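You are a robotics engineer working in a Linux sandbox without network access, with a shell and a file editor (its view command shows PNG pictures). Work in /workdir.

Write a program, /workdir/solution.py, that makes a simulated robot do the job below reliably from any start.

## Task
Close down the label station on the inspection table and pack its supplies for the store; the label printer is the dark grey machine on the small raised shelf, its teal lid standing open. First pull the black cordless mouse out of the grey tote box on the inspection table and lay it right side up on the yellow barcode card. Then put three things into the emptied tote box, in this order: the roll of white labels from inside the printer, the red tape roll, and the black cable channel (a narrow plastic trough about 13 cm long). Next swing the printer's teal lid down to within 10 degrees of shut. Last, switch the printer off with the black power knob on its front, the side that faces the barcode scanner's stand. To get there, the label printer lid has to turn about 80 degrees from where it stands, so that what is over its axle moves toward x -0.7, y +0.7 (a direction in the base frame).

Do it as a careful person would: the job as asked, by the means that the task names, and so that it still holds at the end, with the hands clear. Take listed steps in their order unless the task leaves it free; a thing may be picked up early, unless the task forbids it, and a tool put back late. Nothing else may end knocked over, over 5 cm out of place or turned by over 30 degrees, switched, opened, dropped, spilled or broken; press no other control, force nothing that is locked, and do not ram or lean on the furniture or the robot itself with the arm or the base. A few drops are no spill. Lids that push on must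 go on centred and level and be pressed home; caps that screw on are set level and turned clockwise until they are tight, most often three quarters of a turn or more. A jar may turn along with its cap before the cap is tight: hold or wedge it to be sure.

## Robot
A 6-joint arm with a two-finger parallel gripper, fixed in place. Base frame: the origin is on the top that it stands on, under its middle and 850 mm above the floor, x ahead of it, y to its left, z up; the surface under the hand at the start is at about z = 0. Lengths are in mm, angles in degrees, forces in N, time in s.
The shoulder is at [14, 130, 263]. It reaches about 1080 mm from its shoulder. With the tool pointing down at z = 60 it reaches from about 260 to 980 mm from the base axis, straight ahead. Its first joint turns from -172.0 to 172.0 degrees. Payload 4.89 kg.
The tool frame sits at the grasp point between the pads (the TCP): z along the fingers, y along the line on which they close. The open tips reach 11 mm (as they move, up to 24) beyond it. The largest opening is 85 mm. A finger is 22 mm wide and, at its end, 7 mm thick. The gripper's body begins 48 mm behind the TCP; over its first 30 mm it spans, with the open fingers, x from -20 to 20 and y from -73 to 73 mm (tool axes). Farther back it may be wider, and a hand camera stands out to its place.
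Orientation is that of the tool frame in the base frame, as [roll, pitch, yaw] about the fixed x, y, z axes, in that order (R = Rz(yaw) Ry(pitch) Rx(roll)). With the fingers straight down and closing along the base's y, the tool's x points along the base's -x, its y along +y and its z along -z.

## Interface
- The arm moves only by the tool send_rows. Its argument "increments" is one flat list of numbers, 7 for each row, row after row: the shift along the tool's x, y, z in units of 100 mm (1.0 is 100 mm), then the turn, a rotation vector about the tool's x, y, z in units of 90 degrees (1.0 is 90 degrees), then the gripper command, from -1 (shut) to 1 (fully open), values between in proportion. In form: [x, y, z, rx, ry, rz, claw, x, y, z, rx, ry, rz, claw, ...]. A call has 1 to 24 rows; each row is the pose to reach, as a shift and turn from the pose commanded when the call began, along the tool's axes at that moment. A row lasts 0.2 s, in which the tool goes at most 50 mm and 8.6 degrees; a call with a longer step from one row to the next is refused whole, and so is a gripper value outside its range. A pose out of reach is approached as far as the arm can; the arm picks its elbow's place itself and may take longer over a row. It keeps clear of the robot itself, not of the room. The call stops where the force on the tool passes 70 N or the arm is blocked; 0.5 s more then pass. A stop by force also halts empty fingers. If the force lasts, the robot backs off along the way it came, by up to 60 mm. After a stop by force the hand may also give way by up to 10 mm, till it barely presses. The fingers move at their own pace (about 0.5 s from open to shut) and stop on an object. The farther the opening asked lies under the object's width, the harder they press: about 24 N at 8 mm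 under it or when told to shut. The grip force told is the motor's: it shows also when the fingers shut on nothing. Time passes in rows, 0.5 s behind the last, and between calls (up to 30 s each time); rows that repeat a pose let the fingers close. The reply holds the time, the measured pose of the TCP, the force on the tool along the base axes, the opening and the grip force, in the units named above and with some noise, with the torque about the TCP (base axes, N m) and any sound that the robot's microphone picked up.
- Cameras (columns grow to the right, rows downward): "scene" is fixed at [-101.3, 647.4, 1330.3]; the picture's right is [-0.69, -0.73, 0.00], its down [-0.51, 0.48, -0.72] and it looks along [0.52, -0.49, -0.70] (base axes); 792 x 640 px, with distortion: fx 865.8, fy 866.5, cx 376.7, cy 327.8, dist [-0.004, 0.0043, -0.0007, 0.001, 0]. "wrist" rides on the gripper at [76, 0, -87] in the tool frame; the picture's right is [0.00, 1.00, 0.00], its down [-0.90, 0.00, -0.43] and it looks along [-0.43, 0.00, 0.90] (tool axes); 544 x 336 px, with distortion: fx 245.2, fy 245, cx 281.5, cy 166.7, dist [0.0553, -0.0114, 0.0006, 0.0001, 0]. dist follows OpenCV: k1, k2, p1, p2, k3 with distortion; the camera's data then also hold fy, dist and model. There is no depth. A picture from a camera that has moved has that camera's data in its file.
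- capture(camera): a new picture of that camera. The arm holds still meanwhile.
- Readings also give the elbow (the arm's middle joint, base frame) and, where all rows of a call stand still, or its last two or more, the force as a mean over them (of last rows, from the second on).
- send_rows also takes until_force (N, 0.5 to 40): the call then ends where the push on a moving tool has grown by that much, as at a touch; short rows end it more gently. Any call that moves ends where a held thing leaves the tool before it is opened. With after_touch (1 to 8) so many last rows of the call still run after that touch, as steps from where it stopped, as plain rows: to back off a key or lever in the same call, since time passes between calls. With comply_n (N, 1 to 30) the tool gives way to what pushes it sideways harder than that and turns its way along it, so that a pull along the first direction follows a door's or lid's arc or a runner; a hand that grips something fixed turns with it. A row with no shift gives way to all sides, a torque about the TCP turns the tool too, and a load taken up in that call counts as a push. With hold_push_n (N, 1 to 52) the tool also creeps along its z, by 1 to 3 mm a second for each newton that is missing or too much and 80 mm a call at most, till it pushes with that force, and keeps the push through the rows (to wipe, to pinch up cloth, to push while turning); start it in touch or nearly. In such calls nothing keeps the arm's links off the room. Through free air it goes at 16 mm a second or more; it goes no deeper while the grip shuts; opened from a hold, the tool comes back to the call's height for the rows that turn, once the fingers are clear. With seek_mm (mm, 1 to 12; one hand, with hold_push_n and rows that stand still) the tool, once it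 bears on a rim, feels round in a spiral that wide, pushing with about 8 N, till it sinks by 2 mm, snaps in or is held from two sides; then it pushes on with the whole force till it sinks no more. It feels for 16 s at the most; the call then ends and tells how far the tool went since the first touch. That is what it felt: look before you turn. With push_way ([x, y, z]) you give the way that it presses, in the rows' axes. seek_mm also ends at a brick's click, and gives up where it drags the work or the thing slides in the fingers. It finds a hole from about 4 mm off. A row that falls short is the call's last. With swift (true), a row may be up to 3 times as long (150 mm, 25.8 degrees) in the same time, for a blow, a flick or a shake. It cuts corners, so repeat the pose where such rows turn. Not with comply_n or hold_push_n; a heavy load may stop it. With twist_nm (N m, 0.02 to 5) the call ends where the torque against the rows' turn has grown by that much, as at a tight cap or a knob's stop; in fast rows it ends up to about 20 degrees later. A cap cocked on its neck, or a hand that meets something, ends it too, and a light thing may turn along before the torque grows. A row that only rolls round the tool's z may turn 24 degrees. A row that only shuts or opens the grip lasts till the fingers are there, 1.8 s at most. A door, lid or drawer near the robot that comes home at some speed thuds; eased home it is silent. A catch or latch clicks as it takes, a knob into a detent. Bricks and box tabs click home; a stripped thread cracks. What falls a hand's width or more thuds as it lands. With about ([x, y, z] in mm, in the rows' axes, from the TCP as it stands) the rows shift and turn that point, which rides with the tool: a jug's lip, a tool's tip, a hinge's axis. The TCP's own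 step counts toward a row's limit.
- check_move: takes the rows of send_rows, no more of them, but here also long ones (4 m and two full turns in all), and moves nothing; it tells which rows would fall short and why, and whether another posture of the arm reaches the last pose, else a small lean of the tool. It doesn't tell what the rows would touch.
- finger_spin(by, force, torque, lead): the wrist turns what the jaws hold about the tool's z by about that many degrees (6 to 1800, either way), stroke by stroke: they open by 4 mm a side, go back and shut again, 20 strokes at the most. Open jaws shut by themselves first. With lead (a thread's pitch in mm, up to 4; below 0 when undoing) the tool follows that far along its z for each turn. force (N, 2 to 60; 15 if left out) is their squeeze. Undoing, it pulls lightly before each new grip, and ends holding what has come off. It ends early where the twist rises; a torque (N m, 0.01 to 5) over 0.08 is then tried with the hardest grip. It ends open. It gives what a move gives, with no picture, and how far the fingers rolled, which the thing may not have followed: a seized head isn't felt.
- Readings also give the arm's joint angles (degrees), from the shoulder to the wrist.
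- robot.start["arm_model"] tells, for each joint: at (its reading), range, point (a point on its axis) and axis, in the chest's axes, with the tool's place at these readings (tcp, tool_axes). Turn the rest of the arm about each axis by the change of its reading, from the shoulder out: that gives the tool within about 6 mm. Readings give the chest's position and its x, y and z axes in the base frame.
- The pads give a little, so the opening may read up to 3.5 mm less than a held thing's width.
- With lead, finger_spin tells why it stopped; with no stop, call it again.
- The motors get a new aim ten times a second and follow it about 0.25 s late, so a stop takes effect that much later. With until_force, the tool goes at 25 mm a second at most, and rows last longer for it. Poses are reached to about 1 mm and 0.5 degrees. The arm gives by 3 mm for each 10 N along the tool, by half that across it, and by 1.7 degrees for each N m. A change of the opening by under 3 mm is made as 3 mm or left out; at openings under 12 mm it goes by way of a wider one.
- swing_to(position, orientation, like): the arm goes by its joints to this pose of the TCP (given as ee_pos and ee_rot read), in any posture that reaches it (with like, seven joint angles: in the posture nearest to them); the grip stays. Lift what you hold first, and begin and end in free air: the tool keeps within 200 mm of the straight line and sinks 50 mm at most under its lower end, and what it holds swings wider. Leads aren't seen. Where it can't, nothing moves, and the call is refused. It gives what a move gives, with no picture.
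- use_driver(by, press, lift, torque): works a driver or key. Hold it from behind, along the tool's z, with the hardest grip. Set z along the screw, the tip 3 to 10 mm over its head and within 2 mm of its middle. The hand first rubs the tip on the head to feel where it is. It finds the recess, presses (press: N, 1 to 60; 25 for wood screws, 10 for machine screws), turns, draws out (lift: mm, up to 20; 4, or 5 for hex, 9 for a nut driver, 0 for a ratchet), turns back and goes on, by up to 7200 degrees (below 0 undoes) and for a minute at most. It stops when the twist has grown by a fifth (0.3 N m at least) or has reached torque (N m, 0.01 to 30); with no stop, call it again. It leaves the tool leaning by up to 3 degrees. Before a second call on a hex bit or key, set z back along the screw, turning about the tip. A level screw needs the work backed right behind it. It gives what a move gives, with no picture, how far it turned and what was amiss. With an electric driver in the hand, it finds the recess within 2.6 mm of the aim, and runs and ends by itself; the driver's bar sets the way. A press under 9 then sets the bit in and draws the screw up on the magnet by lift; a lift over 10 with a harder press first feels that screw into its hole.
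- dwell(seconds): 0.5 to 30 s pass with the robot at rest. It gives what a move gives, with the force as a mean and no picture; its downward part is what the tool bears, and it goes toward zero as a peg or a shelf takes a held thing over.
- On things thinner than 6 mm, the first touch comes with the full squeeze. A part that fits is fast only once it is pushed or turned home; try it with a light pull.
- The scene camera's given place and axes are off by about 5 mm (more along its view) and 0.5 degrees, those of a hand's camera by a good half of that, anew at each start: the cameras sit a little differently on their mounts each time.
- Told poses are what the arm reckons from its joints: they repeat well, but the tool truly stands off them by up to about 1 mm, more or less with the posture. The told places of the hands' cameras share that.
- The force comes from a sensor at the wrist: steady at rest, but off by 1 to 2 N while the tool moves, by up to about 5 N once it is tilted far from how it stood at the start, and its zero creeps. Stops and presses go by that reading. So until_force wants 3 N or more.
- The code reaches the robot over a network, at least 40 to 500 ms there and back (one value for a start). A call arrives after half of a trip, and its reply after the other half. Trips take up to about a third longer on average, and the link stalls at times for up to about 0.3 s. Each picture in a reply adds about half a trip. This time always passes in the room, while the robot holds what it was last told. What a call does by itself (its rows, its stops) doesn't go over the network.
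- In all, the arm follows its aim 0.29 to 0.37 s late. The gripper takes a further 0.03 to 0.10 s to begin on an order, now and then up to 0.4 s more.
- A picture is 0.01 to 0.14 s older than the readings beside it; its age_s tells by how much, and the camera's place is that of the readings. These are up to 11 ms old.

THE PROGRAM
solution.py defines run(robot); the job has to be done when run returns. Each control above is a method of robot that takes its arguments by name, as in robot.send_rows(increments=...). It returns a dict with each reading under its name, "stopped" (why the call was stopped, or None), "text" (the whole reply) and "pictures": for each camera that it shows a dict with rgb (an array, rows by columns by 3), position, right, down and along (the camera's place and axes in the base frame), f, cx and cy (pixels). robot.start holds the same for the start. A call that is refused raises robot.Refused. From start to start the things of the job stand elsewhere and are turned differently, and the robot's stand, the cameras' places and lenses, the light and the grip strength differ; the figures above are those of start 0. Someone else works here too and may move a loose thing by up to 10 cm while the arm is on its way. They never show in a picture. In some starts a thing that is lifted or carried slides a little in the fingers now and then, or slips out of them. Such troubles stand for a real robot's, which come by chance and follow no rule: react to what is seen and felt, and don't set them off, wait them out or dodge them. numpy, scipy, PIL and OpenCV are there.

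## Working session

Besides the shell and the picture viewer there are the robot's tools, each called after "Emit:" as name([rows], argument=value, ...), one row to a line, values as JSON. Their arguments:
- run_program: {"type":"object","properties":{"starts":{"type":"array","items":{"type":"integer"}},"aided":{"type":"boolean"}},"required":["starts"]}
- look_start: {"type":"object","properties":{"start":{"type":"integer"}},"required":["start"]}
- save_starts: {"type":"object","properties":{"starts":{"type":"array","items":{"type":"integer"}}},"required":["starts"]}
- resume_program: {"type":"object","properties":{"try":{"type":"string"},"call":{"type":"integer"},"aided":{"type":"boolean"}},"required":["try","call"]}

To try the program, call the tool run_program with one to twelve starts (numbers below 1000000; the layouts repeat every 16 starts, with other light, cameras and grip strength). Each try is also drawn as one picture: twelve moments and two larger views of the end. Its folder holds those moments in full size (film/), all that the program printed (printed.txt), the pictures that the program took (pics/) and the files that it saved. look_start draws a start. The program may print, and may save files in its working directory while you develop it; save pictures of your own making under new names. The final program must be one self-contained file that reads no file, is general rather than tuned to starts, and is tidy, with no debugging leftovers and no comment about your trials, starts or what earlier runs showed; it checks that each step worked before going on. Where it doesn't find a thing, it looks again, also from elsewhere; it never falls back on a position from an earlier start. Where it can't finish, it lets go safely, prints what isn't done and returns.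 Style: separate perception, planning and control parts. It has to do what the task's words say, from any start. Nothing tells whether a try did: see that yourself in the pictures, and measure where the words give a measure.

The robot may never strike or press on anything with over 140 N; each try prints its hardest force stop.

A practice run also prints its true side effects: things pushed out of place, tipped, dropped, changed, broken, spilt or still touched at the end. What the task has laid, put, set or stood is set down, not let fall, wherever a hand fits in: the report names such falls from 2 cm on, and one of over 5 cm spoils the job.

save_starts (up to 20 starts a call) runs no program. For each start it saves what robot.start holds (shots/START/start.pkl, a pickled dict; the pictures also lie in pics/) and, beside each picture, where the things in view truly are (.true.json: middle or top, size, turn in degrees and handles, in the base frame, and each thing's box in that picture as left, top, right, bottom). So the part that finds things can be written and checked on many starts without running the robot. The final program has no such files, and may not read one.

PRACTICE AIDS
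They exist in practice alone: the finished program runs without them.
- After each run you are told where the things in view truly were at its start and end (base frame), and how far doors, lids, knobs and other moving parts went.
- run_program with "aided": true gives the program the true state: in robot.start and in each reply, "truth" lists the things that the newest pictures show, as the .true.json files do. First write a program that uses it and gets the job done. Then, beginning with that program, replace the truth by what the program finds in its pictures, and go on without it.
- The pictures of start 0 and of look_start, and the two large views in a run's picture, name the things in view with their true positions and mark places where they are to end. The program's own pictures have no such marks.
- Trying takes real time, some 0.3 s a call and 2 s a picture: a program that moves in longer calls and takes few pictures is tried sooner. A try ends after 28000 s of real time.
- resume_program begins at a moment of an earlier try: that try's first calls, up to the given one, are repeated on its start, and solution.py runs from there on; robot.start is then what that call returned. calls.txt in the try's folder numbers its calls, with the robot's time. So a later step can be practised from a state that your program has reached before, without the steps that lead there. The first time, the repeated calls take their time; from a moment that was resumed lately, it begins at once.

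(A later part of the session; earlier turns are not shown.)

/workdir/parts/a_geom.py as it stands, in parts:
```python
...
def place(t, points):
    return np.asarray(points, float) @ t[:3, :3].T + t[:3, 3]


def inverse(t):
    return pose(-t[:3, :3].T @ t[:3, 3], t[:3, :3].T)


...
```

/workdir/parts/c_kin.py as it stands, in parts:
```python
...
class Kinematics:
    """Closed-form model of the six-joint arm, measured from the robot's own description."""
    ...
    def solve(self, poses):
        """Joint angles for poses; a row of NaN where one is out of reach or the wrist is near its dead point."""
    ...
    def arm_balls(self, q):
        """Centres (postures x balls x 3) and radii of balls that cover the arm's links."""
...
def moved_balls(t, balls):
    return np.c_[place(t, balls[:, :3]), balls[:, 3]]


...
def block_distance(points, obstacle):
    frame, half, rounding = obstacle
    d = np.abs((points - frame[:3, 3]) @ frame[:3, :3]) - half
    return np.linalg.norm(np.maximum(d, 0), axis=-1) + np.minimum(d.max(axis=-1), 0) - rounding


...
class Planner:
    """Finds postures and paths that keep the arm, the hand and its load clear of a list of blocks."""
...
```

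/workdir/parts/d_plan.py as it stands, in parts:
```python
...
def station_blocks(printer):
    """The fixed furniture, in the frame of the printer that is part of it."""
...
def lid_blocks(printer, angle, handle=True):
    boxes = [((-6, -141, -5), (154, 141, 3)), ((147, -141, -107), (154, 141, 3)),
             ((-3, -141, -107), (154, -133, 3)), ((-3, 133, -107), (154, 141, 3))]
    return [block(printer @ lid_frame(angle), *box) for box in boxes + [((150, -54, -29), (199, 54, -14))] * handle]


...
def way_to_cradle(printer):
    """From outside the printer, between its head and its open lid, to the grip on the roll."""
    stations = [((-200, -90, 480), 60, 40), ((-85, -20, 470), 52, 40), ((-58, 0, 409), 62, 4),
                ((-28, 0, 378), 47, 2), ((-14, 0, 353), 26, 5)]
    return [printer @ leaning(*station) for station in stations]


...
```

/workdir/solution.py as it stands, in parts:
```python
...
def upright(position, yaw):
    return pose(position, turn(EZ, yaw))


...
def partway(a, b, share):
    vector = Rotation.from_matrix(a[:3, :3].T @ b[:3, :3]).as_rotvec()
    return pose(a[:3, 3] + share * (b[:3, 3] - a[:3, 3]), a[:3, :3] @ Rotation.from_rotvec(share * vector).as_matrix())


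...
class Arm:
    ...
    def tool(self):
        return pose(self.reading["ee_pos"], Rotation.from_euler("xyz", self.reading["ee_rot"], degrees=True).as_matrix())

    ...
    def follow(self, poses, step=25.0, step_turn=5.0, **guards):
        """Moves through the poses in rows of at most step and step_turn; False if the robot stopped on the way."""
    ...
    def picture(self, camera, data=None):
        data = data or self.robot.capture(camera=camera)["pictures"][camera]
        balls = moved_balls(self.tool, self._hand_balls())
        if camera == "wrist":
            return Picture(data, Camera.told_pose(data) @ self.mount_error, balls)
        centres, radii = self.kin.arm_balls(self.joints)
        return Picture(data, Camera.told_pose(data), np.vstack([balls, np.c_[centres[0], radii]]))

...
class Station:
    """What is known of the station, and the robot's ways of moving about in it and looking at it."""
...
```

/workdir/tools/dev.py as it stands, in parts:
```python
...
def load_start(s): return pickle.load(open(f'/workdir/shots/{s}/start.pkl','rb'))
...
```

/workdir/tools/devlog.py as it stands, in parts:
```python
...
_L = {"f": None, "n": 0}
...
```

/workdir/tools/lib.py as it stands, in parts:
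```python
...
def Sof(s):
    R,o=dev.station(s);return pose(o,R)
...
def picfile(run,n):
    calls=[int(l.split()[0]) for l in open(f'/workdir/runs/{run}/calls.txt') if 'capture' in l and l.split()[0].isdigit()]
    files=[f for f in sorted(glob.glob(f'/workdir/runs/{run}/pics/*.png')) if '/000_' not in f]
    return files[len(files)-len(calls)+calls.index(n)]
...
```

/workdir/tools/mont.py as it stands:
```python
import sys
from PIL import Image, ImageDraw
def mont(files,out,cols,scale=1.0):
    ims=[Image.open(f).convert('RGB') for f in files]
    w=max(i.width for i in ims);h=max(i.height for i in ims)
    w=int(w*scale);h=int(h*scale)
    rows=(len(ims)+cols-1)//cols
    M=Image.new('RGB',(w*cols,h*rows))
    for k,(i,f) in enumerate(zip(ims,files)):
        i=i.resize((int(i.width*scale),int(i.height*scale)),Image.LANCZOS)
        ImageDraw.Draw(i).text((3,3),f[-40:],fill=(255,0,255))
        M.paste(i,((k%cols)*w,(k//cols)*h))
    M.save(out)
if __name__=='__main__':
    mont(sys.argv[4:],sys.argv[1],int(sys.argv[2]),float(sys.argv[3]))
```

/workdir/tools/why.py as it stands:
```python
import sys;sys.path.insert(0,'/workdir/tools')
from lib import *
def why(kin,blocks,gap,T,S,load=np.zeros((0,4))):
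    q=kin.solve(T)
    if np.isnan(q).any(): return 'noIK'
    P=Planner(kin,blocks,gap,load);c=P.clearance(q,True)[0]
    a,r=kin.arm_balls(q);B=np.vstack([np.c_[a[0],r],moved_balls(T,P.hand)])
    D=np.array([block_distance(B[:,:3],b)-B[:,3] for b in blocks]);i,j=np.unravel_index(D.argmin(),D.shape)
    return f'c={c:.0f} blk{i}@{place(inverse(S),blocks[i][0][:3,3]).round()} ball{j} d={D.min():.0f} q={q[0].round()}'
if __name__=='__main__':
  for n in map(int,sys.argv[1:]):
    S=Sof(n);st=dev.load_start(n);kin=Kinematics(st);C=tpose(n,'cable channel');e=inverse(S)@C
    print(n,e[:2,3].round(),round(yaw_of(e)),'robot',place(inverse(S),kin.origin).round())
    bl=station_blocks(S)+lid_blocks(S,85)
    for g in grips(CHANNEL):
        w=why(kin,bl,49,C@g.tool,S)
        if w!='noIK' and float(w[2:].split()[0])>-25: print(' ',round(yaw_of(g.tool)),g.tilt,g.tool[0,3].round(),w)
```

View /workdir/runs/007_start33/film.png

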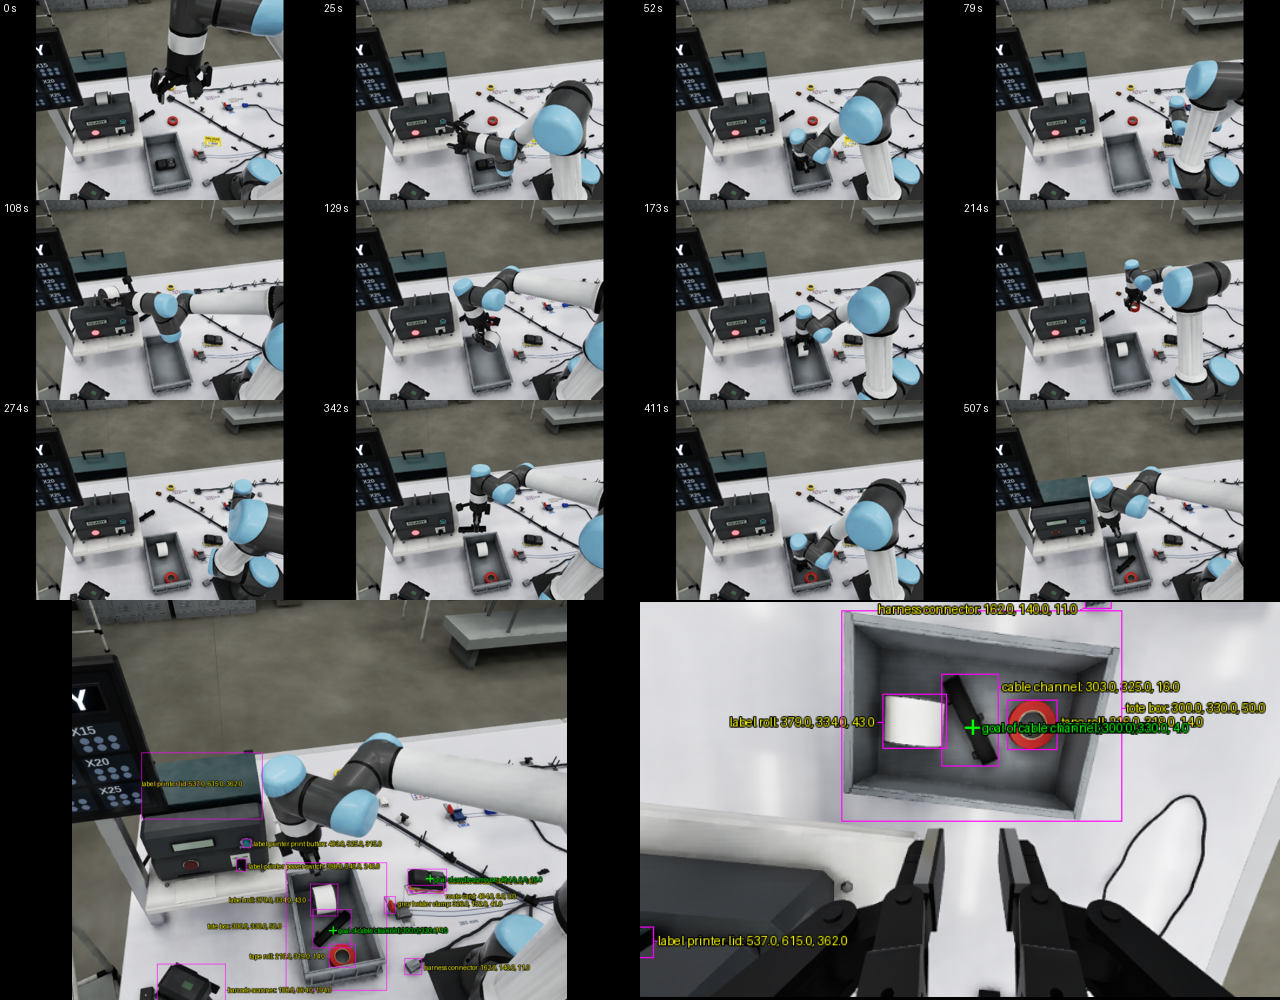

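```bash
cd /workdir; grep -n "sighting roll" runs/007_start33/log.txt; python - <<'E'
import sys;sys.path.insert(0,'/workdir/tools')
from lib import *
from mont import mont
import re
n33=int(re.findall(r'\[(\d+)\] sighting roll',open('runs/007_start33/log.txt').read())[0])
mont([picfile('007_start32',37),picfile('007_start33',n33),picfile('007_start32',39),picfile('007_start32',3)],'view/a.png',2,1.3)
E
cut -c1-200 runs/007_start33/log.txt | sed -n 62,330p | grep -v "picture wrist\|clutter 0"
```

```text
69:[37] sighting roll (-1.0,0.5,285.5|0,t0) 0.47/1.0 0.0s
[33] sightings mouse (-155.3,-608.3,0.0|72,t0)1.00/1.0 (-157.8,-616.0,0.0|72,t0)0.43/1.0 (-148.9,-585.8,0.0|102,t0)0.30/1.0 0.1s
[33] sightings barcode card  0.0s
[34] _send t=84 n=3  (-160.5,-569.2,221.9|-83,t22) err=0.1 F=[-1.3, -0.1, -0.6] gap=82.1   0.0s
[35] _send t=89 n=19  (-200.3,-90.4,479.0|0,t68) err=1.1 F=[1.8, -0.5, -3.5] gap=82.1   0.0s
[36] _send t=94 n=23  (-58.1,-0.3,408.5|0,t62) err=0.6 F=[0.1, 0.6, -3.5] gap=82.1   0.0s
[37] sighting roll (-1.0,0.5,285.5|0,t0) 0.47/1.0 0.0s
[38] _send t=99 n=18 {'until_force': 10} (-20.1,4.1,349.4|1,t26) err=7.9 F=[0.6, 0.5, -1.9] gap=82.1   0.0s
[39] _send t=100 n=3  (-20.2,2.4,349.9|1,t26) err=1.8 F=[1.1, 0.7, -1.7] gap=61.6 stopped in row 3: the arm was blocked (forearm on something outside); the commanded pose is now the measured one  0.0s
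[40] _send t=102 n=9  (-28.2,0.8,377.4|0,t47) err=0.7 F=[0.5, 1.0, -4.9] gap=61.6   0.0s
[41] _send t=108 n=24  (-162.0,-66.9,475.6|0,t66) err=1.1 F=[2.0, 0.0, -5.5] gap=61.6   0.0s
[42] _send t=110 n=5  (-199.5,-89.6,480.5|-0,t67) err=0.8 F=[2.1, -0.2, -5.4] gap=61.6   0.0s
[43] _send t=116 n=24  (-249.4,-118.6,346.5|-46,t24) err=0.3 F=[1.0, 0.2, -3.0] gap=61.6   0.0s
[44] _send t=120 n=15  (-264.6,-244.3,310.3|-83,t22) err=1.0 F=[-1.0, 0.5, -2.7] gap=61.6   0.0s
[45] sightings tote box (-227.1,-322.0,0.0|42,t0)0.38/0.7 (-202.8,-311.9,0.0|42,t0)0.33/0.7 (-147.7,-314.4,0.0|126,t0)0.29/0.6 0.1s
[46] picture scene eye (-784.8,-113.6,1086.1|-101,t44) 0.1s
[46] sightings tote box (-271.1,-264.1,0.0|0,t0)0.79/0.8 (-220.3,-264.0,0.0|0,t0)0.71/0.7 (-267.3,-275.7,0.0|175,t0)0.68/0.8 1.0s
[47] _send t=124 n=4  (-225.7,-225.5,310.7|-83,t22) err=0.8 F=[-1.8, 0.1, -2.1] gap=61.6   0.0s
[48] sightings tote box (-294.3,-305.6,0.0|143,t0)0.44/0.7 (-286.0,-313.1,0.0|142,t0)0.45/0.7 (-260.3,-342.3,0.0|179,t0)0.28/0.7 0.2s
[49] _send t=129 n=12  (-272.6,-271.8,311.6|-123,t22) err=0.9 F=[-1.3, -0.6, -1.6] gap=61.6   0.0s
[50] sightings tote box  0.0s
[51] _send t=135 n=24  (53.6,-377.5,185.3|149,t55) err=1.0 F=[1.5, -3.0, -0.8] gap=61.6   0.0s
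[52] _send t=138 n=10  (159.9,-517.0,143.6|109,t68) err=0.5 F=[1.8, -2.4, -2.2] gap=61.6   0.0s
[53] sightings tote box (-191.4,-249.9,0.0|125,t0)0.64/0.4 (-234.3,-188.4,0.0|124,t0)0.77/0.3 (-62.6,-230.3,0.0|31,t0)0.30/0.7 1.2s
[54] _send t=144 n=19  (-50.8,-786.9,144.2|110,t68) err=1.1 F=[2.0, -2.8, -2.1] gap=61.6   0.0s
[55] sightings tote box (-257.1,-282.6,0.0|0,t0)0.99/0.4 (-257.8,-282.3,0.0|0,t0)0.98/0.4 (-257.8,-282.3,0.0|0,t0)0.98/0.4 1.9s
[56] _send t=151 n=15  (-9.5,-507.9,143.4|109,t68) err=0.8 F=[2.4, -3.1, -2.7] gap=61.6   0.0s
[57] sightings tote box (-256.3,-282.4,0.0|-180,t0)0.87/0.6 (-255.4,-282.4,0.0|0,t0)0.82/0.6 (-247.9,-306.3,0.0|75,t0)0.68/0.6 1.8s
[58] _send t=164 n=24  (-159.2,-302.2,248.9|174,t8) err=0.9 F=[-0.3, -1.2, -1.8] gap=61.6   0.0s
[59] _send t=166 n=7  (-172.4,-282.8,208.9|-180,t0) err=1.0 F=[-0.3, -0.4, -2.1] gap=61.6   0.0s
[60] still_there tote box True q=(0.96, np.float64(0.28), array([2.1, 0.2])) 0.0s
[61] _send t=171 n=22 {'until_force': 8} (-172.2,-282.1,88.5|-180,t0) err=0.2 F=[-0.2, -0.1, -1.6] gap=61.6   0.0s
[62] _send t=174 n=23 {'until_force': 5} (-172.1,-282.2,78.6|-180,t0) err=32.1 F=[0.6, -0.6, -1.9] gap=61.6 stopped in row 7: the force on the tool changed by as much as was asked; the commanded pose 
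[63] _send t=175 n=3  (-172.2,-282.2,78.5|-180,t0) err=0.1 F=[0.7, -0.5, -0.2] gap=72.0   0.0s
[64] _send t=177 n=8  (-172.8,-281.6,115.6|-180,t0) err=0.9 F=[-0.1, -0.6, -0.5] gap=72.0   0.0s
[65] _send t=179 n=6  (-172.9,-281.9,209.3|-179,t0) err=0.6 F=[0.2, -0.1, -0.4] gap=72.0   0.0s
[65] set_down True 4.9s
[66] _send t=182 n=12  (-233.9,-248.8,310.5|-123,t22) err=1.2 F=[-1.0, -0.7, 0.4] gap=72.0   0.0s
[67] sightings tote box (-260.0,-284.4,0.0|-0,t0)0.99/0.9 (-256.2,-278.5,0.0|177,t0)0.83/0.9 (-264.4,-277.3,0.0|176,t0)0.82/0.9 0.8s
[67] sightings label roll (-179.8,-280.2,4.0|1,t0)1.00/1.0 (-187.9,-287.2,4.0|92,t0)0.32/1.0 (-366.3,-406.3,0.0|83,t0)0.26/0.7 0.5s
[68] _send t=185 n=3  (-233.9,-248.8,310.5|-123,t22) err=0.0 F=[-1.3, -0.8, 0.2] gap=84.7   0.0s
[68] plan_pick red tape roll tilt 10 cost 2.1 (38.4,-401.2,21.5|-150,t10) 6.0s
[69] _send t=194 n=12  (38.5,-401.6,157.8|-150,t10) err=1.4 F=[-0.2, -0.4, 0.5] gap=84.7   0.0s
[70] still_there tote box True q=(0.71, np.float64(0.13), array([4.6, 0.1])) 0.0s
[70] sightings red tape roll (36.2,-402.5,0.0|1,t0)1.00/1.0 (36.3,-402.1,0.0|-36,t0)1.00/1.0 (36.2,-402.6,0.0|-25,t0)1.00/1.0 0.1s
[70] clutter 79 0.0s
[70] plan_pick red tape roll tilt 10 cost 1.5 (37.5,-401.7,21.5|-150,t10) 5.9s
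[71] _send t=202 n=3  (37.6,-401.3,156.8|-150,t10) err=0.5 F=[-0.9, -1.1, 0.2] gap=84.7   0.0s
[72] _send t=208 n=24 {'until_force': 8} (37.4,-401.1,21.2|-150,t10) err=0.7 F=[-0.5, -0.6, 1.0] gap=84.7   0.0s
[73] _send t=210 n=3  (37.5,-401.1,21.5|-150,t10) err=0.3 F=[-0.6, -0.8, 0.7] gap=67.6   0.0s
[74] _send t=212 n=8  (37.6,-401.9,55.0|-150,t10) err=0.3 F=[-0.4, -0.6, -0.1] gap=67.6   0.0s
[75] _send t=214 n=8  (37.5,-402.2,155.9|-150,t10) err=0.7 F=[-0.9, -0.5, -0.7] gap=67.6   0.0s
[76] _send t=221 n=24  (-231.9,-534.2,225.9|124,t47) err=1.3 F=[2.3, -2.5, 0.0] gap=67.6   0.0s
[77] _send t=222 n=10  (-254.6,-513.6,229.1|103,t53) err=15.7 F=[2.7, -2.3, -0.2] gap=67.6   0.0s
[78] sightings tote box (-259.1,-285.3,0.0|0,t0)0.89/0.8 (-259.1,-283.6,0.0|-0,t0)0.87/0.8 (-262.3,-280.3,0.0|-5,t0)0.86/0.8 1.3s
[79] _send t=230 n=24  (-329.2,-312.6,160.6|-156,t12) err=1.1 F=[-0.3, -1.1, -0.2] gap=67.6   0.0s
[80] _send t=232 n=4  (-341.4,-295.1,160.3|-150,t10) err=0.6 F=[0.2, -0.9, 0.0] gap=67.6   0.0s
[81] still_there tote box True q=(0.99, np.float64(0.38), array([0.5, 0.2])) 0.0s
[82] _send t=238 n=22 {'until_force': 8} (-342.1,-295.1,39.2|-150,t10) err=0.7 F=[-0.8, -0.5, 0.2] gap=67.6   0.0s
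[83] _send t=240 n=22 {'until_force': 5} (-342.2,-294.4,26.1|-150,t10) err=28.6 F=[-0.2, -0.6, 0.2] gap=67.6 stopped in row 9: the force on the tool changed by as much as was asked; the commanded pose
[84] _send t=242 n=3  (-342.2,-294.4,26.0|-150,t10) err=0.1 F=[-0.4, -1.1, 0.2] gap=80.4   0.0s
[85] _send t=244 n=9  (-341.5,-294.7,66.2|-150,t10) err=0.4 F=[-0.9, -0.7, -0.3] gap=80.4   0.0s
[86] _send t=246 n=6  (-342.3,-295.1,160.5|-150,t10) err=0.7 F=[-0.6, -0.7, 0.3] gap=80.4   0.0s
[86] set_down True 0.9s
[87] _send t=248 n=7  (-237.2,-251.8,310.7|-123,t22) err=0.6 F=[-1.5, -0.7, 0.3] gap=80.4   0.0s
[88] sightings tote box (-259.8,-284.5,0.0|-0,t0)0.99/0.9 (-256.2,-277.7,0.0|176,t0)0.82/0.9 (-254.1,-287.1,0.0|174,t0)0.81/0.9 0.8s
[88] sightings red tape roll (-344.0,-295.7,4.0|6,t0)1.00/1.0 (-344.0,-295.7,4.0|-16,t0)1.00/1.0 (-344.0,-295.7,4.0|50,t0)1.00/1.0 0.1s
[89] _send t=251 n=3  (-237.3,-251.8,310.6|-123,t22) err=0.1 F=[-1.8, -0.6, 0.4] gap=49.6   0.0s
[89] plan_pick cable channel tilt 10 cost 9.0 (-248.2,-849.9,26.4|-130,t10) 12.1s
[90] _send t=268 n=21  (-246.8,-849.7,160.0|-130,t10) err=2.0 F=[-0.2, -0.7, 0.5] gap=49.6   0.0s
[91] still_there tote box True q=(0.0, np.float64(0.0), array([0., 0.])) 0.0s
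[91] sightings cable channel (-244.4,-854.4,0.0|43,t0)0.62/1.0 (-118.6,-746.0,0.0|45,t0)0.55/0.7 (-180.8,-795.6,0.0|48,t0)0.42/1.0 0.1s
[92] _send t=270 n=5  (-242.0,-834.3,221.5|-123,t22) err=0.6 F=[-1.4, -0.9, 0.4] gap=49.6   0.0s
[93] sightings cable channel (-130.2,-751.9,0.0|42,t0)0.67/0.7 (77.2,-991.9,0.0|91,t0)0.86/0.5 (-244.8,-853.5,0.0|43,t0)0.58/1.0 0.1s
[94] _send t=274 n=12  (-148.8,-716.2,220.7|-63,t22) err=0.8 F=[-1.3, 0.1, -0.9] gap=49.6   0.0s
[95] sightings cable channel (4.0,-649.7,0.0|35,t0)0.58/1.0 (-135.7,-756.9,0.0|42,t0)0.57/1.0 (-246.5,-854.6,0.0|45,t0)0.55/1.0 0.1s
[96] picture scene eye (-784.8,-113.6,1086.1|-101,t44) 0.0s
[96] sightings cable channel (109.6,-229.4,0.0|119,t0)0.96/0.8 (212.6,-456.3,0.0|34,t0)0.86/1.0 (-58.0,-671.2,0.0|43,t0)0.76/0.9 0.4s
[97] _send t=280 n=24  (48.5,-483.6,240.6|136,t20) err=0.5 F=[-0.2, 0.9, -1.7] gap=49.6   0.0s
[98] _send t=284 n=17  (78.1,-254.0,221.9|37,t22) err=1.1 F=[0.7, -0.6, -1.4] gap=49.6   0.0s
[99] sightings cable channel (114.4,-240.3,0.0|119,t0)1.00/1.0 (210.2,-468.0,0.0|50,t0)0.64/1.0 (148.7,-519.0,0.0|40,t0)0.35/0.8 0.1s
[99] plan_pick cable channel tilt 10 cost 8.4 (125.7,-260.8,26.4|119,t10) 6.1s
[100] _send t=294 n=16  (136.9,-281.4,159.4|119,t10) err=0.2 F=[0.4, 0.0, 0.5] gap=49.6   0.0s
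[101] still_there tote box True q=(1.0, np.float64(0.08), array([2.2, 0.7])) 0.0s
[101] sightings cable channel (113.9,-240.4,0.0|119,t0)0.97/1.0 (96.7,-209.2,0.0|119,t0)0.53/0.8 (124.1,-259.0,0.0|119,t0)0.41/1.0 0.1s
[101] plan_pick cable channel tilt 10 cost 7.7 (125.1,-260.9,26.4|119,t10) 6.5s
[102] _send t=302 n=3  (136.8,-281.4,159.5|119,t10) err=0.4 F=[0.5, -0.7, 0.2] gap=49.6   0.0s
[103] _send t=309 n=24 {'until_force': 8} (125.2,-260.4,26.2|119,t10) err=0.5 F=[0.7, -0.9, 0.7] gap=49.6   0.0s
[104] _send t=310 n=3  (125.2,-260.4,26.3|119,t10) err=0.1 F=[0.5, -0.7, 0.7] gap=26.0   0.0s
[105] _send t=312 n=8  (127.6,-266.5,59.6|119,t10) err=0.6 F=[0.8, -0.5, 0.0] gap=26.0   0.0s
[106] _send t=315 n=8  (136.3,-281.0,159.2|119,t10) err=0.4 F=[0.6, -0.7, 0.0] gap=26.0   0.0s
[107] _send t=321 n=22  (-192.1,-261.5,308.8|92,t20) err=0.9 F=[0.4, -1.4, 1.2] gap=26.0   0.0s
[108] sightings tote box (-188.9,-192.9,0.0|78,t0)0.46/0.2 (-181.8,-218.8,0.0|74,t0)0.44/0.2 (-162.0,-249.8,0.0|53,t0)0.33/0.3 0.2s
[109] _send t=328 n=24  (-149.0,-461.0,163.1|-173,t40) err=0.9 F=[1.2, -2.5, 1.1] gap=26.0   0.0s
[110] _send t=329 n=4  (-152.3,-470.7,155.8|-168,t42) err=0.7 F=[1.3, -2.5, 1.0] gap=26.0   0.0s
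[111] sightings tote box (-269.8,-285.5,0.0|-0,t0)0.92/0.4 (-259.0,-285.7,0.0|-0,t0)0.70/0.4 (-263.6,-264.6,0.0|159,t0)0.59/0.5 1.0s
[112] _send t=336 n=20  (-269.4,-253.6,165.3|129,t10) err=0.4 F=[0.8, -1.1, 0.3] gap=26.0   0.0s
[113] still_there tote box False q=(0.33, np.float64(0.46), array([1.5, 2.8])) 0.0s
[113] set_down False 0.8s
[114] _send t=342 n=20  (-210.2,-240.2,312.8|74,t12) err=0.5 F=[0.1, -1.4, 0.3] gap=26.0   0.0s
[115] sightings tote box (-145.2,-221.2,0.0|48,t0)0.28/0.4 (-138.4,-247.7,0.0|36,t0)0.29/0.3 (-195.9,-309.9,0.0|53,t0)0.19/0.4 0.1s
[116] picture scene eye (-784.8,-113.6,1086.1|-101,t44) 0.1s
[116] sightings tote box (-267.5,-269.0,0.0|4,t0)0.80/0.9 (-264.3,-276.2,0.0|175,t0)0.78/0.9 (-260.9,-288.7,0.0|-0,t0)0.67/0.9 1.2s
[117] _send t=350 n=24  (95.7,-344.3,320.0|108,t41) err=0.8 F=[1.9, -1.0, -0.9] gap=26.0   0.0s
[118] _send t=351 n=4  (94.7,-329.4,289.6|107,t40) err=0.5 F=[2.2, -1.5, -0.8] gap=26.0   0.0s
[119] sightings tote box (-35.1,-191.4,0.0|105,t0)0.29/0.5 (-135.9,-356.9,0.0|118,t0)0.39/0.2 (-56.5,-246.0,0.0|27,t0)0.23/0.3 0.4s
[120] _send t=356 n=13  (7.6,-476.6,308.5|92,t19) err=0.9 F=[0.7, -1.3, 1.0] gap=26.0   0.0s
[121] sightings tote box (-435.0,-671.9,0.0|108,t0)0.55/0.4 (-275.1,-312.5,0.0|152,t0)0.51/0.4 (-439.8,-656.6,0.0|109,t0)0.45/0.4 0.3s
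[122] _send t=363 n=24  (-278.7,-648.8,289.9|-164,t34) err=0.8 F=[-0.5, -2.4, 1.9] gap=26.0   0.0s
[123] _send t=365 n=4  (-295.6,-652.5,285.6|-156,t35) err=0.5 F=[-0.6, -2.3, 1.7] gap=26.0   0.0s
[124] sightings tote box (-606.7,-272.0,0.0|58,t0)0.96/0.3 (-310.3,-235.4,0.0|91,t0)0.87/0.2 (-259.4,-281.7,0.0|-180,t0)0.92/0.2 0.7s
[125] _send t=373 n=24  (-444.8,-215.2,396.0|158,t22) err=2.4 F=[-1.0, -1.3, 0.2] gap=26.0   0.0s
[126] _send t=375 n=10  (-553.5,-204.4,316.8|152,t21) err=1.2 F=[-2.0, -0.6, 0.3] gap=26.0   0.0s
[127] sightings tote box (-399.2,-1017.2,0.0|97,t0)0.48/0.5 (-414.0,-906.0,0.0|99,t0)0.45/0.4 (-414.3,-903.6,0.0|99,t0)0.43/0.4 0.2s
[128] _send t=382 n=24  (-103.1,-488.3,304.3|164,t15) err=1.3 F=[-1.5, -0.4, 0.4] gap=26.0   0.0s
[129] _send t=388 n=24  (-297.9,-989.3,309.7|176,t21) err=1.1 F=[-0.1, -1.0, 1.5] gap=26.0   0.0s
[130] _send t=389 n=5  (-359.1,-1019.3,310.6|177,t22) err=0.8 F=[0.1, -1.7, 1.2] gap=26.0   0.0s
[131] sightings tote box  0.0s
[132] _send t=396 n=24  (30.5,-623.2,311.9|-120,t7) err=1.3 F=[-0.4, -0.3, -0.3] gap=26.0   0.0s
[133] _send t=400 n=17  (-24.7,-270.5,313.8|-85,t2) err=1.8 F=[0.6, -1.1, -0.5] gap=26.0   0.0s
[134] sightings tote box (-263.1,-280.4,0.0|4,t0)0.81/0.6 (-225.0,-278.1,0.0|3,t0)0.75/0.5 (-294.4,-284.1,0.0|180,t0)0.62/0.5 0.6s
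[135] _send t=405 n=14  (-269.6,-270.9,165.6|-56,t10) err=0.4 F=[0.2, 0.4, -0.4] gap=26.0   0.0s
[136] still_there tote box True q=(0.97, np.float64(0.51), array([5.1, 3.7])) 0.0s
[137] _send t=411 n=22 {'until_force': 8} (-269.1,-270.3,44.4|-56,t10) err=0.4 F=[-0.5, -0.1, -0.3] gap=26.0   0.0s
[138] _send t=413 n=22 {'until_force': 5} (-269.2,-270.2,30.6|-56,t10) err=28.2 F=[-0.3, 0.0, 0.8] gap=26.0 stopped in row 9: the force on the tool changed by as much as was asked; the commanded pose 
[139] _send t=415 n=3  (-269.2,-270.2,30.5|-56,t10) err=0.1 F=[-0.5, -0.2, 0.1] gap=38.0   0.0s
[140] _send t=417 n=9  (-269.5,-271.1,71.3|-56,t10) err=0.7 F=[-0.4, 0.3, -0.9] gap=38.0   0.0s
[141] _send t=419 n=6  (-269.6,-271.1,164.8|-56,t10) err=0.8 F=[-0.5, -0.2, -1.4] gap=38.0   0.0s
[141] set_down True 0.7s
[142] _send t=422 n=7  (-270.4,-222.6,319.8|-83,t12) err=0.6 F=[-1.0, 0.2, -0.8] gap=38.0   0.0s
[143] sightings tote box (-259.9,-284.7,0.0|-0,t0)0.96/0.9 (-259.6,-279.6,0.0|177,t0)0.86/1.0 (-259.9,-296.2,0.0|180,t0)0.74/0.8 0.9s
[143] sightings cable channel (-256.4,-289.7,4.0|123,t0)1.00/1.0 (-224.6,-337.6,4.0|124,t0)0.45/0.8 (-288.9,-240.0,4.0|123,t0)0.41/0.8 0.4s
[144] _send t=427 n=16  (3.9,-302.6,523.1|-135,t63) err=1.2 F=[2.5, -2.1, -0.8] gap=38.0   0.0s
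[145] find_lid_angle (np.int64(85), np.float64(0.9478311269711226)) 0.0s
[146] _send t=428 n=3  (3.9,-302.5,523.0|-135,t63) err=0.1 F=[2.3, -2.9, -0.6] gap=40.9   0.0s
[147] _send t=432 n=16  (6.8,-29.2,637.6|-76,t40) err=0.6 F=[1.8, 0.4, -2.6] gap=40.9   0.0s
[148] _send t=436 n=11 {'until_force': 8} (34.9,-3.9,591.3|-76,t39) err=0.5 F=[1.0, -0.6, -2.1] gap=40.9   0.0s
[149] _send t=437 n=3  (35.0,-3.9,591.1|-76,t40) err=0.2 F=[1.3, -0.3, -1.7] gap=19.9   0.0s
[150] _send t=444 n=24 {'until_force': 25} (-88.6,-4.9,508.6|-70,t56) err=0.6 F=[2.2, 1.0, -1.9] gap=19.9   0.0s
[151] _send t=447 n=9 {'until_force': 25} (-112.1,-3.6,460.3|-68,t63) err=1.1 F=[1.6, 0.5, -3.2] gap=19.9   0.0s
[152] _send t=449 n=3  (-111.9,-3.6,461.4|-68,t63) err=1.1 F=[1.5, -0.1, -3.3] gap=31.9   0.0s
[153] _send t=451 n=7  (-159.3,-29.3,488.1|-68,t63) err=0.9 F=[1.5, -0.3, -3.7] gap=31.9   0.0s
[154] _send t=456 n=23  (-4.6,-298.6,486.8|-128,t47) err=1.6 F=[2.1, -2.4, 1.0] gap=31.9   0.0s
[155] find_lid_angle (np.int64(26), np.float64(0.7080396980708165)) 0.0s
[156] _send t=458 n=3  (-4.7,-298.6,486.9|-128,t47) err=0.1 F=[1.9, -2.5, 0.4] gap=0.0   0.0s
[157] _send t=461 n=15  (-36.8,-73.2,505.1|-180,t18) err=0.4 F=[0.8, 0.4, -0.5] gap=0.0   0.0s
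[158] _send t=467 n=24 {'until_force': 15} (-54.2,-73.9,420.5|-180,t19) err=1.5 F=[1.0, 1.1, 2.0] gap=0.0  heard: click
hardest press of base, trun 0.0s
[159] _send t=468 n=4 {'until_force': 15} (-54.1,-73.8,420.5|180,t19) err=11.5 F=[1.4, 0.6, 0.8] gap=0.0 stopped in row 4: the force on the tool changed by as much as was asked; the commanded pose now
[160] _send t=470 n=7  (-54.1,-74.2,480.3|180,t19) err=0.4 F=[0.7, 0.2, -1.2] gap=0.0   0.0s
[161] _send t=474 n=15  (-13.8,-296.8,478.9|-101,t38) err=0.5 F=[2.1, -1.1, -0.3] gap=0.0   0.0s
[162] find_lid_angle (np.int64(3), np.float64(0.4940530080820427)) 0.0s
[163] _send t=476 n=5  (-72.2,-281.0,521.8|-114,t29) err=0.9 F=[1.5, -0.4, -0.7] gap=0.0   0.0s
[164] find_lid_angle (np.int64(1), np.float64(0.6168356106774961)) 0.0s
[165] _send t=478 n=3  (-72.2,-281.0,521.7|-114,t29) err=0.1 F=[1.6, -0.1, -0.9] gap=27.9   0.0s
[166] _send t=483 n=21  (-235.8,-103.4,270.6|138,t64) err=2.1 F=[1.4, 0.2, -3.1] gap=27.9   0.0s
[167] refit_printer base [560.46, 613.84] -0.04 mount [-0.2 -0.9  0.2] [-0.35  0.08  0.1 ] 0.0s
[168] _send t=487 n=17 {'until_force': 6} (-188.7,-76.0,245.5|138,t64) err=0.6 F=[1.1, 0.3, -2.8] gap=27.9   0.0s
[169] _send t=488 n=3  (-188.6,-75.5,245.9|138,t64) err=0.6 F=[0.9, 2.1, -0.6] gap=8.7   0.0s
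[170] _send t=494 n=24 {'until_force': 25} (-188.7,-63.1,245.9|-138,t64) err=1.5 F=[-4.2, 6.3, -1.9] gap=8.7  heard: click
hardest press of base, trun 0.0s
[171] _send t=495 n=1 {'until_force': 25} (-188.7,-63.2,245.9|-138,t64) err=1.4 F=[-3.7, 14.3, -3.0] gap=8.7   0.0s
[172] _send t=497 n=3  (-188.7,-63.2,245.9|-138,t64) err=0.0 F=[-1.5, 0.5, -3.4] gap=24.9   0.0s
[173] _send t=500 n=9  (-235.1,-39.9,271.0|-138,t64) err=3.1 F=[-1.9, 1.0, -4.1] gap=24.9   0.0s
[174] _send t=502 n=8  (-211.1,-30.6,295.4|-147,t52) err=0.2 F=[0.3, 1.2, -3.4] gap=24.9   0.0s
[175] find_knob_angle (np.int64(-45), np.float32(0.68325007)) 0.0s
[175] lamp_is_lit False 0.0s
[176] _send t=507 n=19  (-266.8,-227.3,349.2|-83,t12) err=0.8 F=[-0.7, 0.3, -0.7] gap=24.9   0.0sTraceback (most recent call last):
  File "<stdin>", line 6, in <module>
  File "/workdir/tools/lib.py", line 63, in picfile
    return files[len(files)-len(calls)+calls.index(n)]
                                       ~~~~~~~~~~~^^^
ValueError: 3 is not in list
```

```bash
cd /workdir; python - <<'E'
import sys;sys.path.insert(0,'/workdir/tools')
from lib import *
from mont import mont
mont([picfile('007_start32',37),picfile('007_start33',37),picfile('007_start33',45),picfile('007_start33',108),picfile('007_start33',115),picfile('007_start33',60)],'view/a.png',2,1.3)
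E
grep -n "^ *3[6-9] \|^ *40 " runs/007_start33/calls.txt | cut -c1-400; ls runs/007_start33
```

```text
36:36 94.2 s send_rows
37:37 94.3 s capture
38:38 98.7 s send_rows
39:39 100.0 s send_rows
40:40 102.5 s send_rows
calls.txt
film
film.png
log.txt
pics
printed.txt
solution.py
```

View /workdir/view/a.png

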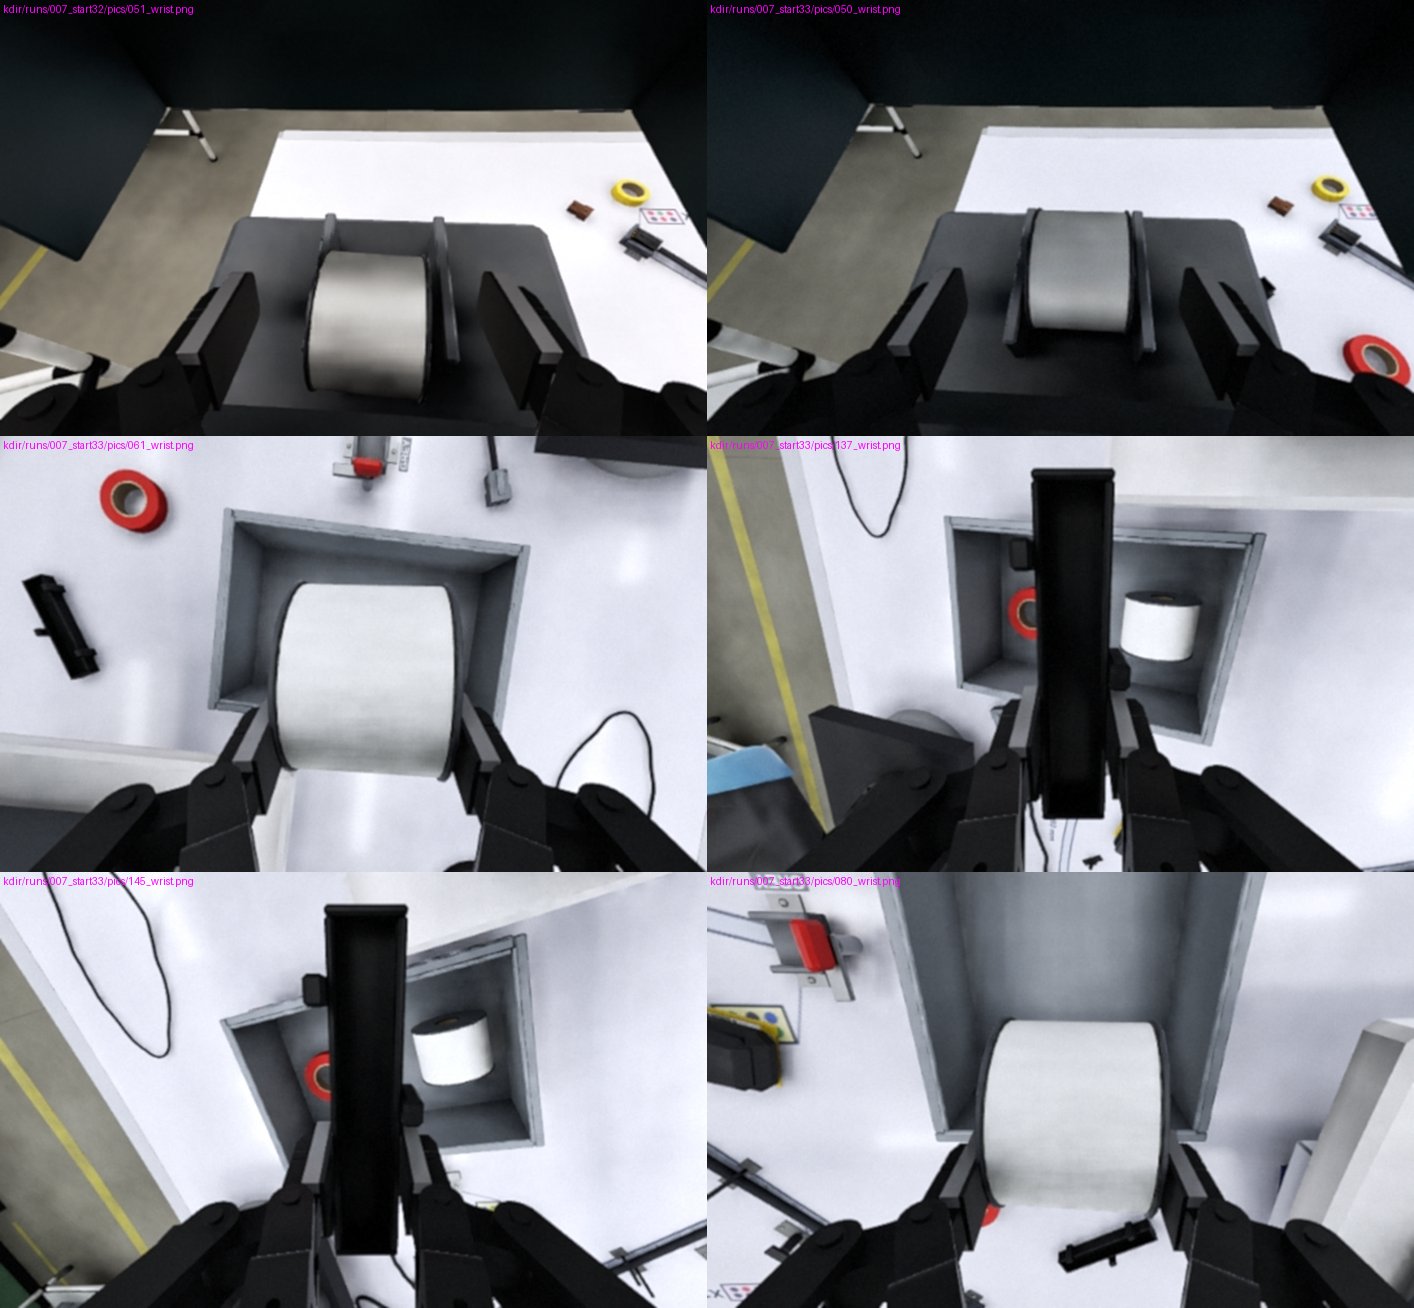

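```bash
cd /workdir; python - <<'E'
import sys;sys.path.insert(0,'/workdir/tools')
from lib import *
from why import why
for n in (1,0,2,3,5,8,13):
    S=Sof(n);st=dev.load_start(n);kin=Kinematics(st);bl=station_blocks(S)+lid_blocks(S,85)
    W=way_to_cradle(S)
    print(n,'robot',place(inverse(S),kin.origin).round())
    for T in W[2:]:
        q=kin.solve(T);a,r=kin.arm_balls(q);B=np.vstack([np.c_[a[0],r],moved_balls(T,Planner(kin,bl,82).hand)])
        D=np.array([block_distance(B[:,:3],b)-B[:,3] for b in bl])
        print('  ',q[0].round(),[(int(i),int(D[i].argmin()),round(D[i].min())) for i in np.argsort(D.min(axis=1))[:5]])
    if n==1: print(np.c_[np.arange(32),place(inverse(S),B[:32,:3]).round(),B[:32,3]])
E
ls runs/007_start33/film; grep -rn "hardest press" runs/004_start0/*.txt | head -3; python -c "
import pickle;print(pickle.load(open('/workdir/shots/1/start.pkl','rb'))['text'])"
```

```text
1 robot [-500. -615.  263.]
   [  57.   30.   88.  167.  134. -147.] [(7, 44, 15), (0, 32, 17), (17, 38, 42), (19, 49, 73), (18, 45, 81)]
   [  53.   30.   81.  146.  124. -139.] [(17, 38, 6), (7, 44, 7), (0, 30, 12), (19, 19, 54), (18, 45, 64)]
   [  46.   31.   73.  126.  105. -138.] [(17, 32, 11), (7, 44, 12), (19, 20, 17), (16, 38, 26), (6, 56, 42)]
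[[   0. -577. -496.  318.   52.]
 [   1. -558. -476.  363.   52.]
 [   2. -540. -456.  409.   52.]
 [   3. -521. -436.  454.   52.]
 [   4. -502. -416.  500.   52.]
 [   5. -483. -397.  545.   52.]
 [   6. -464. -377.  591.   52.]
 [   7. -356. -449.  627.   68.]
 [   8. -400. -408.  627.   68.]
 [   9. -443. -366.  627.   68.]
 [  10. -465. -346.  627.   68.]
 [  11. -315. -410.  613.   46.]
 [  12. -286. -380.  603.   46.]
 [  13. -258. -351.  592.   46.]
 [  14. -230. -321.  582.   46.]
 [  15. -202. -292.  572.   46.]
 [  16. -174. -262.  562.   46.]
 [  17. -146. -233.  552.   46.]
 [  18. -118. -203.  542.   46.]
 [  19.  -72. -194.  532.   44.]
 [  20.  -90. -177.  532.   44.]
 [  21. -108. -160.  532.   44.]
 [  22. -130. -139.  532.   44.]
 [  23. -152. -119.  532.   44.]
 [  24. -198. -103.  524.   45.]
 [  25. -180.  -85.  534.   45.]
 [  26. -161.  -65.  545.   45.]
 [  27. -142.  -45.  557.   45.]
 [  28. -131.  -23.  593.   43.]
 [  29. -121.  -21.  572.   43.]
 [  30. -110.  -19.  550.   43.]
 [  31.  -99.  -17.  528.   43.]]
0 robot [-568. -623.  263.]
   [   7.   35.   80.  167.  131. -150.] [(7, 44, 15), (0, 32, 17), (17, 38, 42), (19, 49, 73), (18, 45, 81)]
   [   4.   36.   73.  145.  122. -143.] [(17, 38, 6), (7, 44, 7), (0, 30, 12), (19, 49, 61), (18, 45, 64)]
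   [  -2.   38.   62.  123.  104. -141.] [(17, 32, 11), (7, 44, 12), (19, 20, 25), (16, 38, 26), (6, 56, 42)]
2 robot [-510. -555.  263.]
   [ -37.   25.   97.  173.  131. -150.] [(7, 44, 15), (0, 32, 17), (17, 38, 42), (19, 49, 73), (18, 45, 81)]
   [ -42.   25.   91.  152.  122. -143.] [(17, 38, 6), (7, 44, 7), (0, 30, 12), (19, 49, 61), (18, 45, 64)]
   [ -48.   25.   82.  130.  103. -142.] [(17, 32, 11), (7, 44, 12), (16, 38, 26), (19, 20, 27), (6, 56, 42)]
3 robot [-568. -623.  263.]
   [   7.   35.   80.  167.  131. -150.] [(7, 44, 15), (0, 32, 17), (17, 38, 42), (19, 49, 73), (18, 45, 81)]
   [   4.   36.   73.  145.  122. -143.] [(17, 38, 6), (7, 44, 7), (0, 30, 12), (19, 49, 61), (18, 45, 64)]
   [  -2.   38.   62.  123.  104. -141.] [(17, 32, 11), (7, 44, 12), (19, 20, 24), (16, 38, 26), (6, 56, 42)]
5 robot [-518. -573.  263.]
   [   8.   27.   93.  171.  132. -150.] [(7, 44, 15), (0, 32, 17), (17, 38, 42), (19, 49, 73), (18, 45, 81)]
   [   4.   27.   87.  150.  122. -143.] [(17, 38, 6), (7, 44, 7), (0, 30, 12), (19, 49, 61), (18, 45, 64)]
   [  -2.   28.   78.  129.  103. -141.] [(17, 32, 11), (7, 44, 12), (19, 20, 25), (16, 38, 26), (6, 56, 42)]
8 robot [-517. -573.  263.]
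   [   8.   27.   94.  171.  132. -150.] [(7, 44, 15), (0, 32, 17), (17, 38, 42), (19, 49, 73), (18, 45, 81)]
   [   4.   27.   87.  150.  122. -143.] [(17, 38, 6), (7, 44, 7), (0, 30, 12), (19, 49, 61), (18, 45, 64)]
   [  -2.   28.   78.  129.  103. -141.] [(17, 32, 11), (7, 44, 12), (19, 20, 25), (16, 38, 26), (6, 56, 42)]
13 robot [-568. -522.  263.]
   [   1.   25.   97.  176.  126. -155.] [(7, 44, 15), (0, 32, 17), (17, 38, 42), (19, 49, 73), (18, 45, 81)]
   [  -3.   25.   90.  155.  118. -149.] [(17, 38, 6), (7, 44, 7), (0, 30, 12), (19, 49, 61), (18, 45, 64)]
   [  -8.   27.   80.  131.  101. -147.] [(17, 32, 11), (7, 44, 12), (16, 38, 26), (19, 19, 39), (6, 56, 42)]
00_0s.png
01_25s.png
02_52s.png
03_79s.png
04_108s.png
05_129s.png
06_173s.png
07_214s.png
08_274s.png
09_342s.png
10_411s.png
11_507s.png
t: 0.0
ee_pos: [251.0, 296.3, 726.6]
ee_rot: [-180.0, 0.0, 179.9]
contact_force: [0.0, 0.0, 0.0]
moment: [0.0, 0.0, 0.0]
finger_gap: 85.1
grasp_force: 0.1
joint angles: [34.9, -6.1, 0.0, 49.9, 43.8, 90.0, 34.9]
elbow: [19.1, -20.0, 685.9]
chest position: [-0.2, 0.2, 263.1]
chest axes: [[1.0, -0.0004, 0.0], [0.0004, 1.0, 0.0], [0.0, 0.0, 1.0]]
```

```bash
cd /workdir; cat > tools/exp.sh <<'E'
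#!/bin/bash
# usage: exp.sh file  -> solution.py = library + devlog + experiment
cd /workdir; cat parts/[a-z]_*.py tools/devlog.py $1 > solution.py; python -m py_compile solution.py && rm -rf __pycache__
E
chmod +x tools/exp.sh; grep refit runs/007_start33/log.txt | head -4; cat > /tmp/e1.py <<'E'

def run(robot):
    _L["f"] = open("log.txt", "w")
    print(list(robot.start), list(robot.start["pictures"]))
    st = Station(robot); arm = st.arm; arm.opening = 82.0
    st.printer = S = upright((560, 615, 0), 0)
    outside, entry, window, over, on = way_to_cradle(S)
    arm.follow([over], 5, 3)
    for k in (0.5, 0.65, 0.75, 0.82, 0.88, 0.94, 1.0):
        T = partway(over, on, k); arm.follow([T, T, T], 5, 2)
        t = arm.reading["text"]
        print(k, (arm.tool[:3, 3] - T[:3, 3]).round(1), (arm.joints - arm.kin.solve(T)[0]).round(2), t[t.find("hardest"):][:140].split("\n")[0], arm.reading["stopped"])
    arm.picture("scene"); arm.picture("wrist")
    print(arm.reading["text"])
    arm.follow([over], 5, 3)
E
tools/exp.sh /tmp/e1.py
```

```text
[3] refit_printer base [563.13, 613.69] -0.16 mount [0. 0. 0.] [0. 0. 0.] 0.0s
[6] refit_printer base [561.0, 613.59] -0.13 mount [0.1 0.4 0.6] [-0.13  0.04  0.04] 0.0s
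[8] refit_printer base [560.42, 613.99] -0.07 mount [ 0.4 -1.   0.2] [-0.4   0.01  0.06] 0.0s
[10] refit_printer base [560.5, 613.6] -0.11 mount [-0.  -0.8  0. ] [-0.34  0.06  0.12] 0.0s
```

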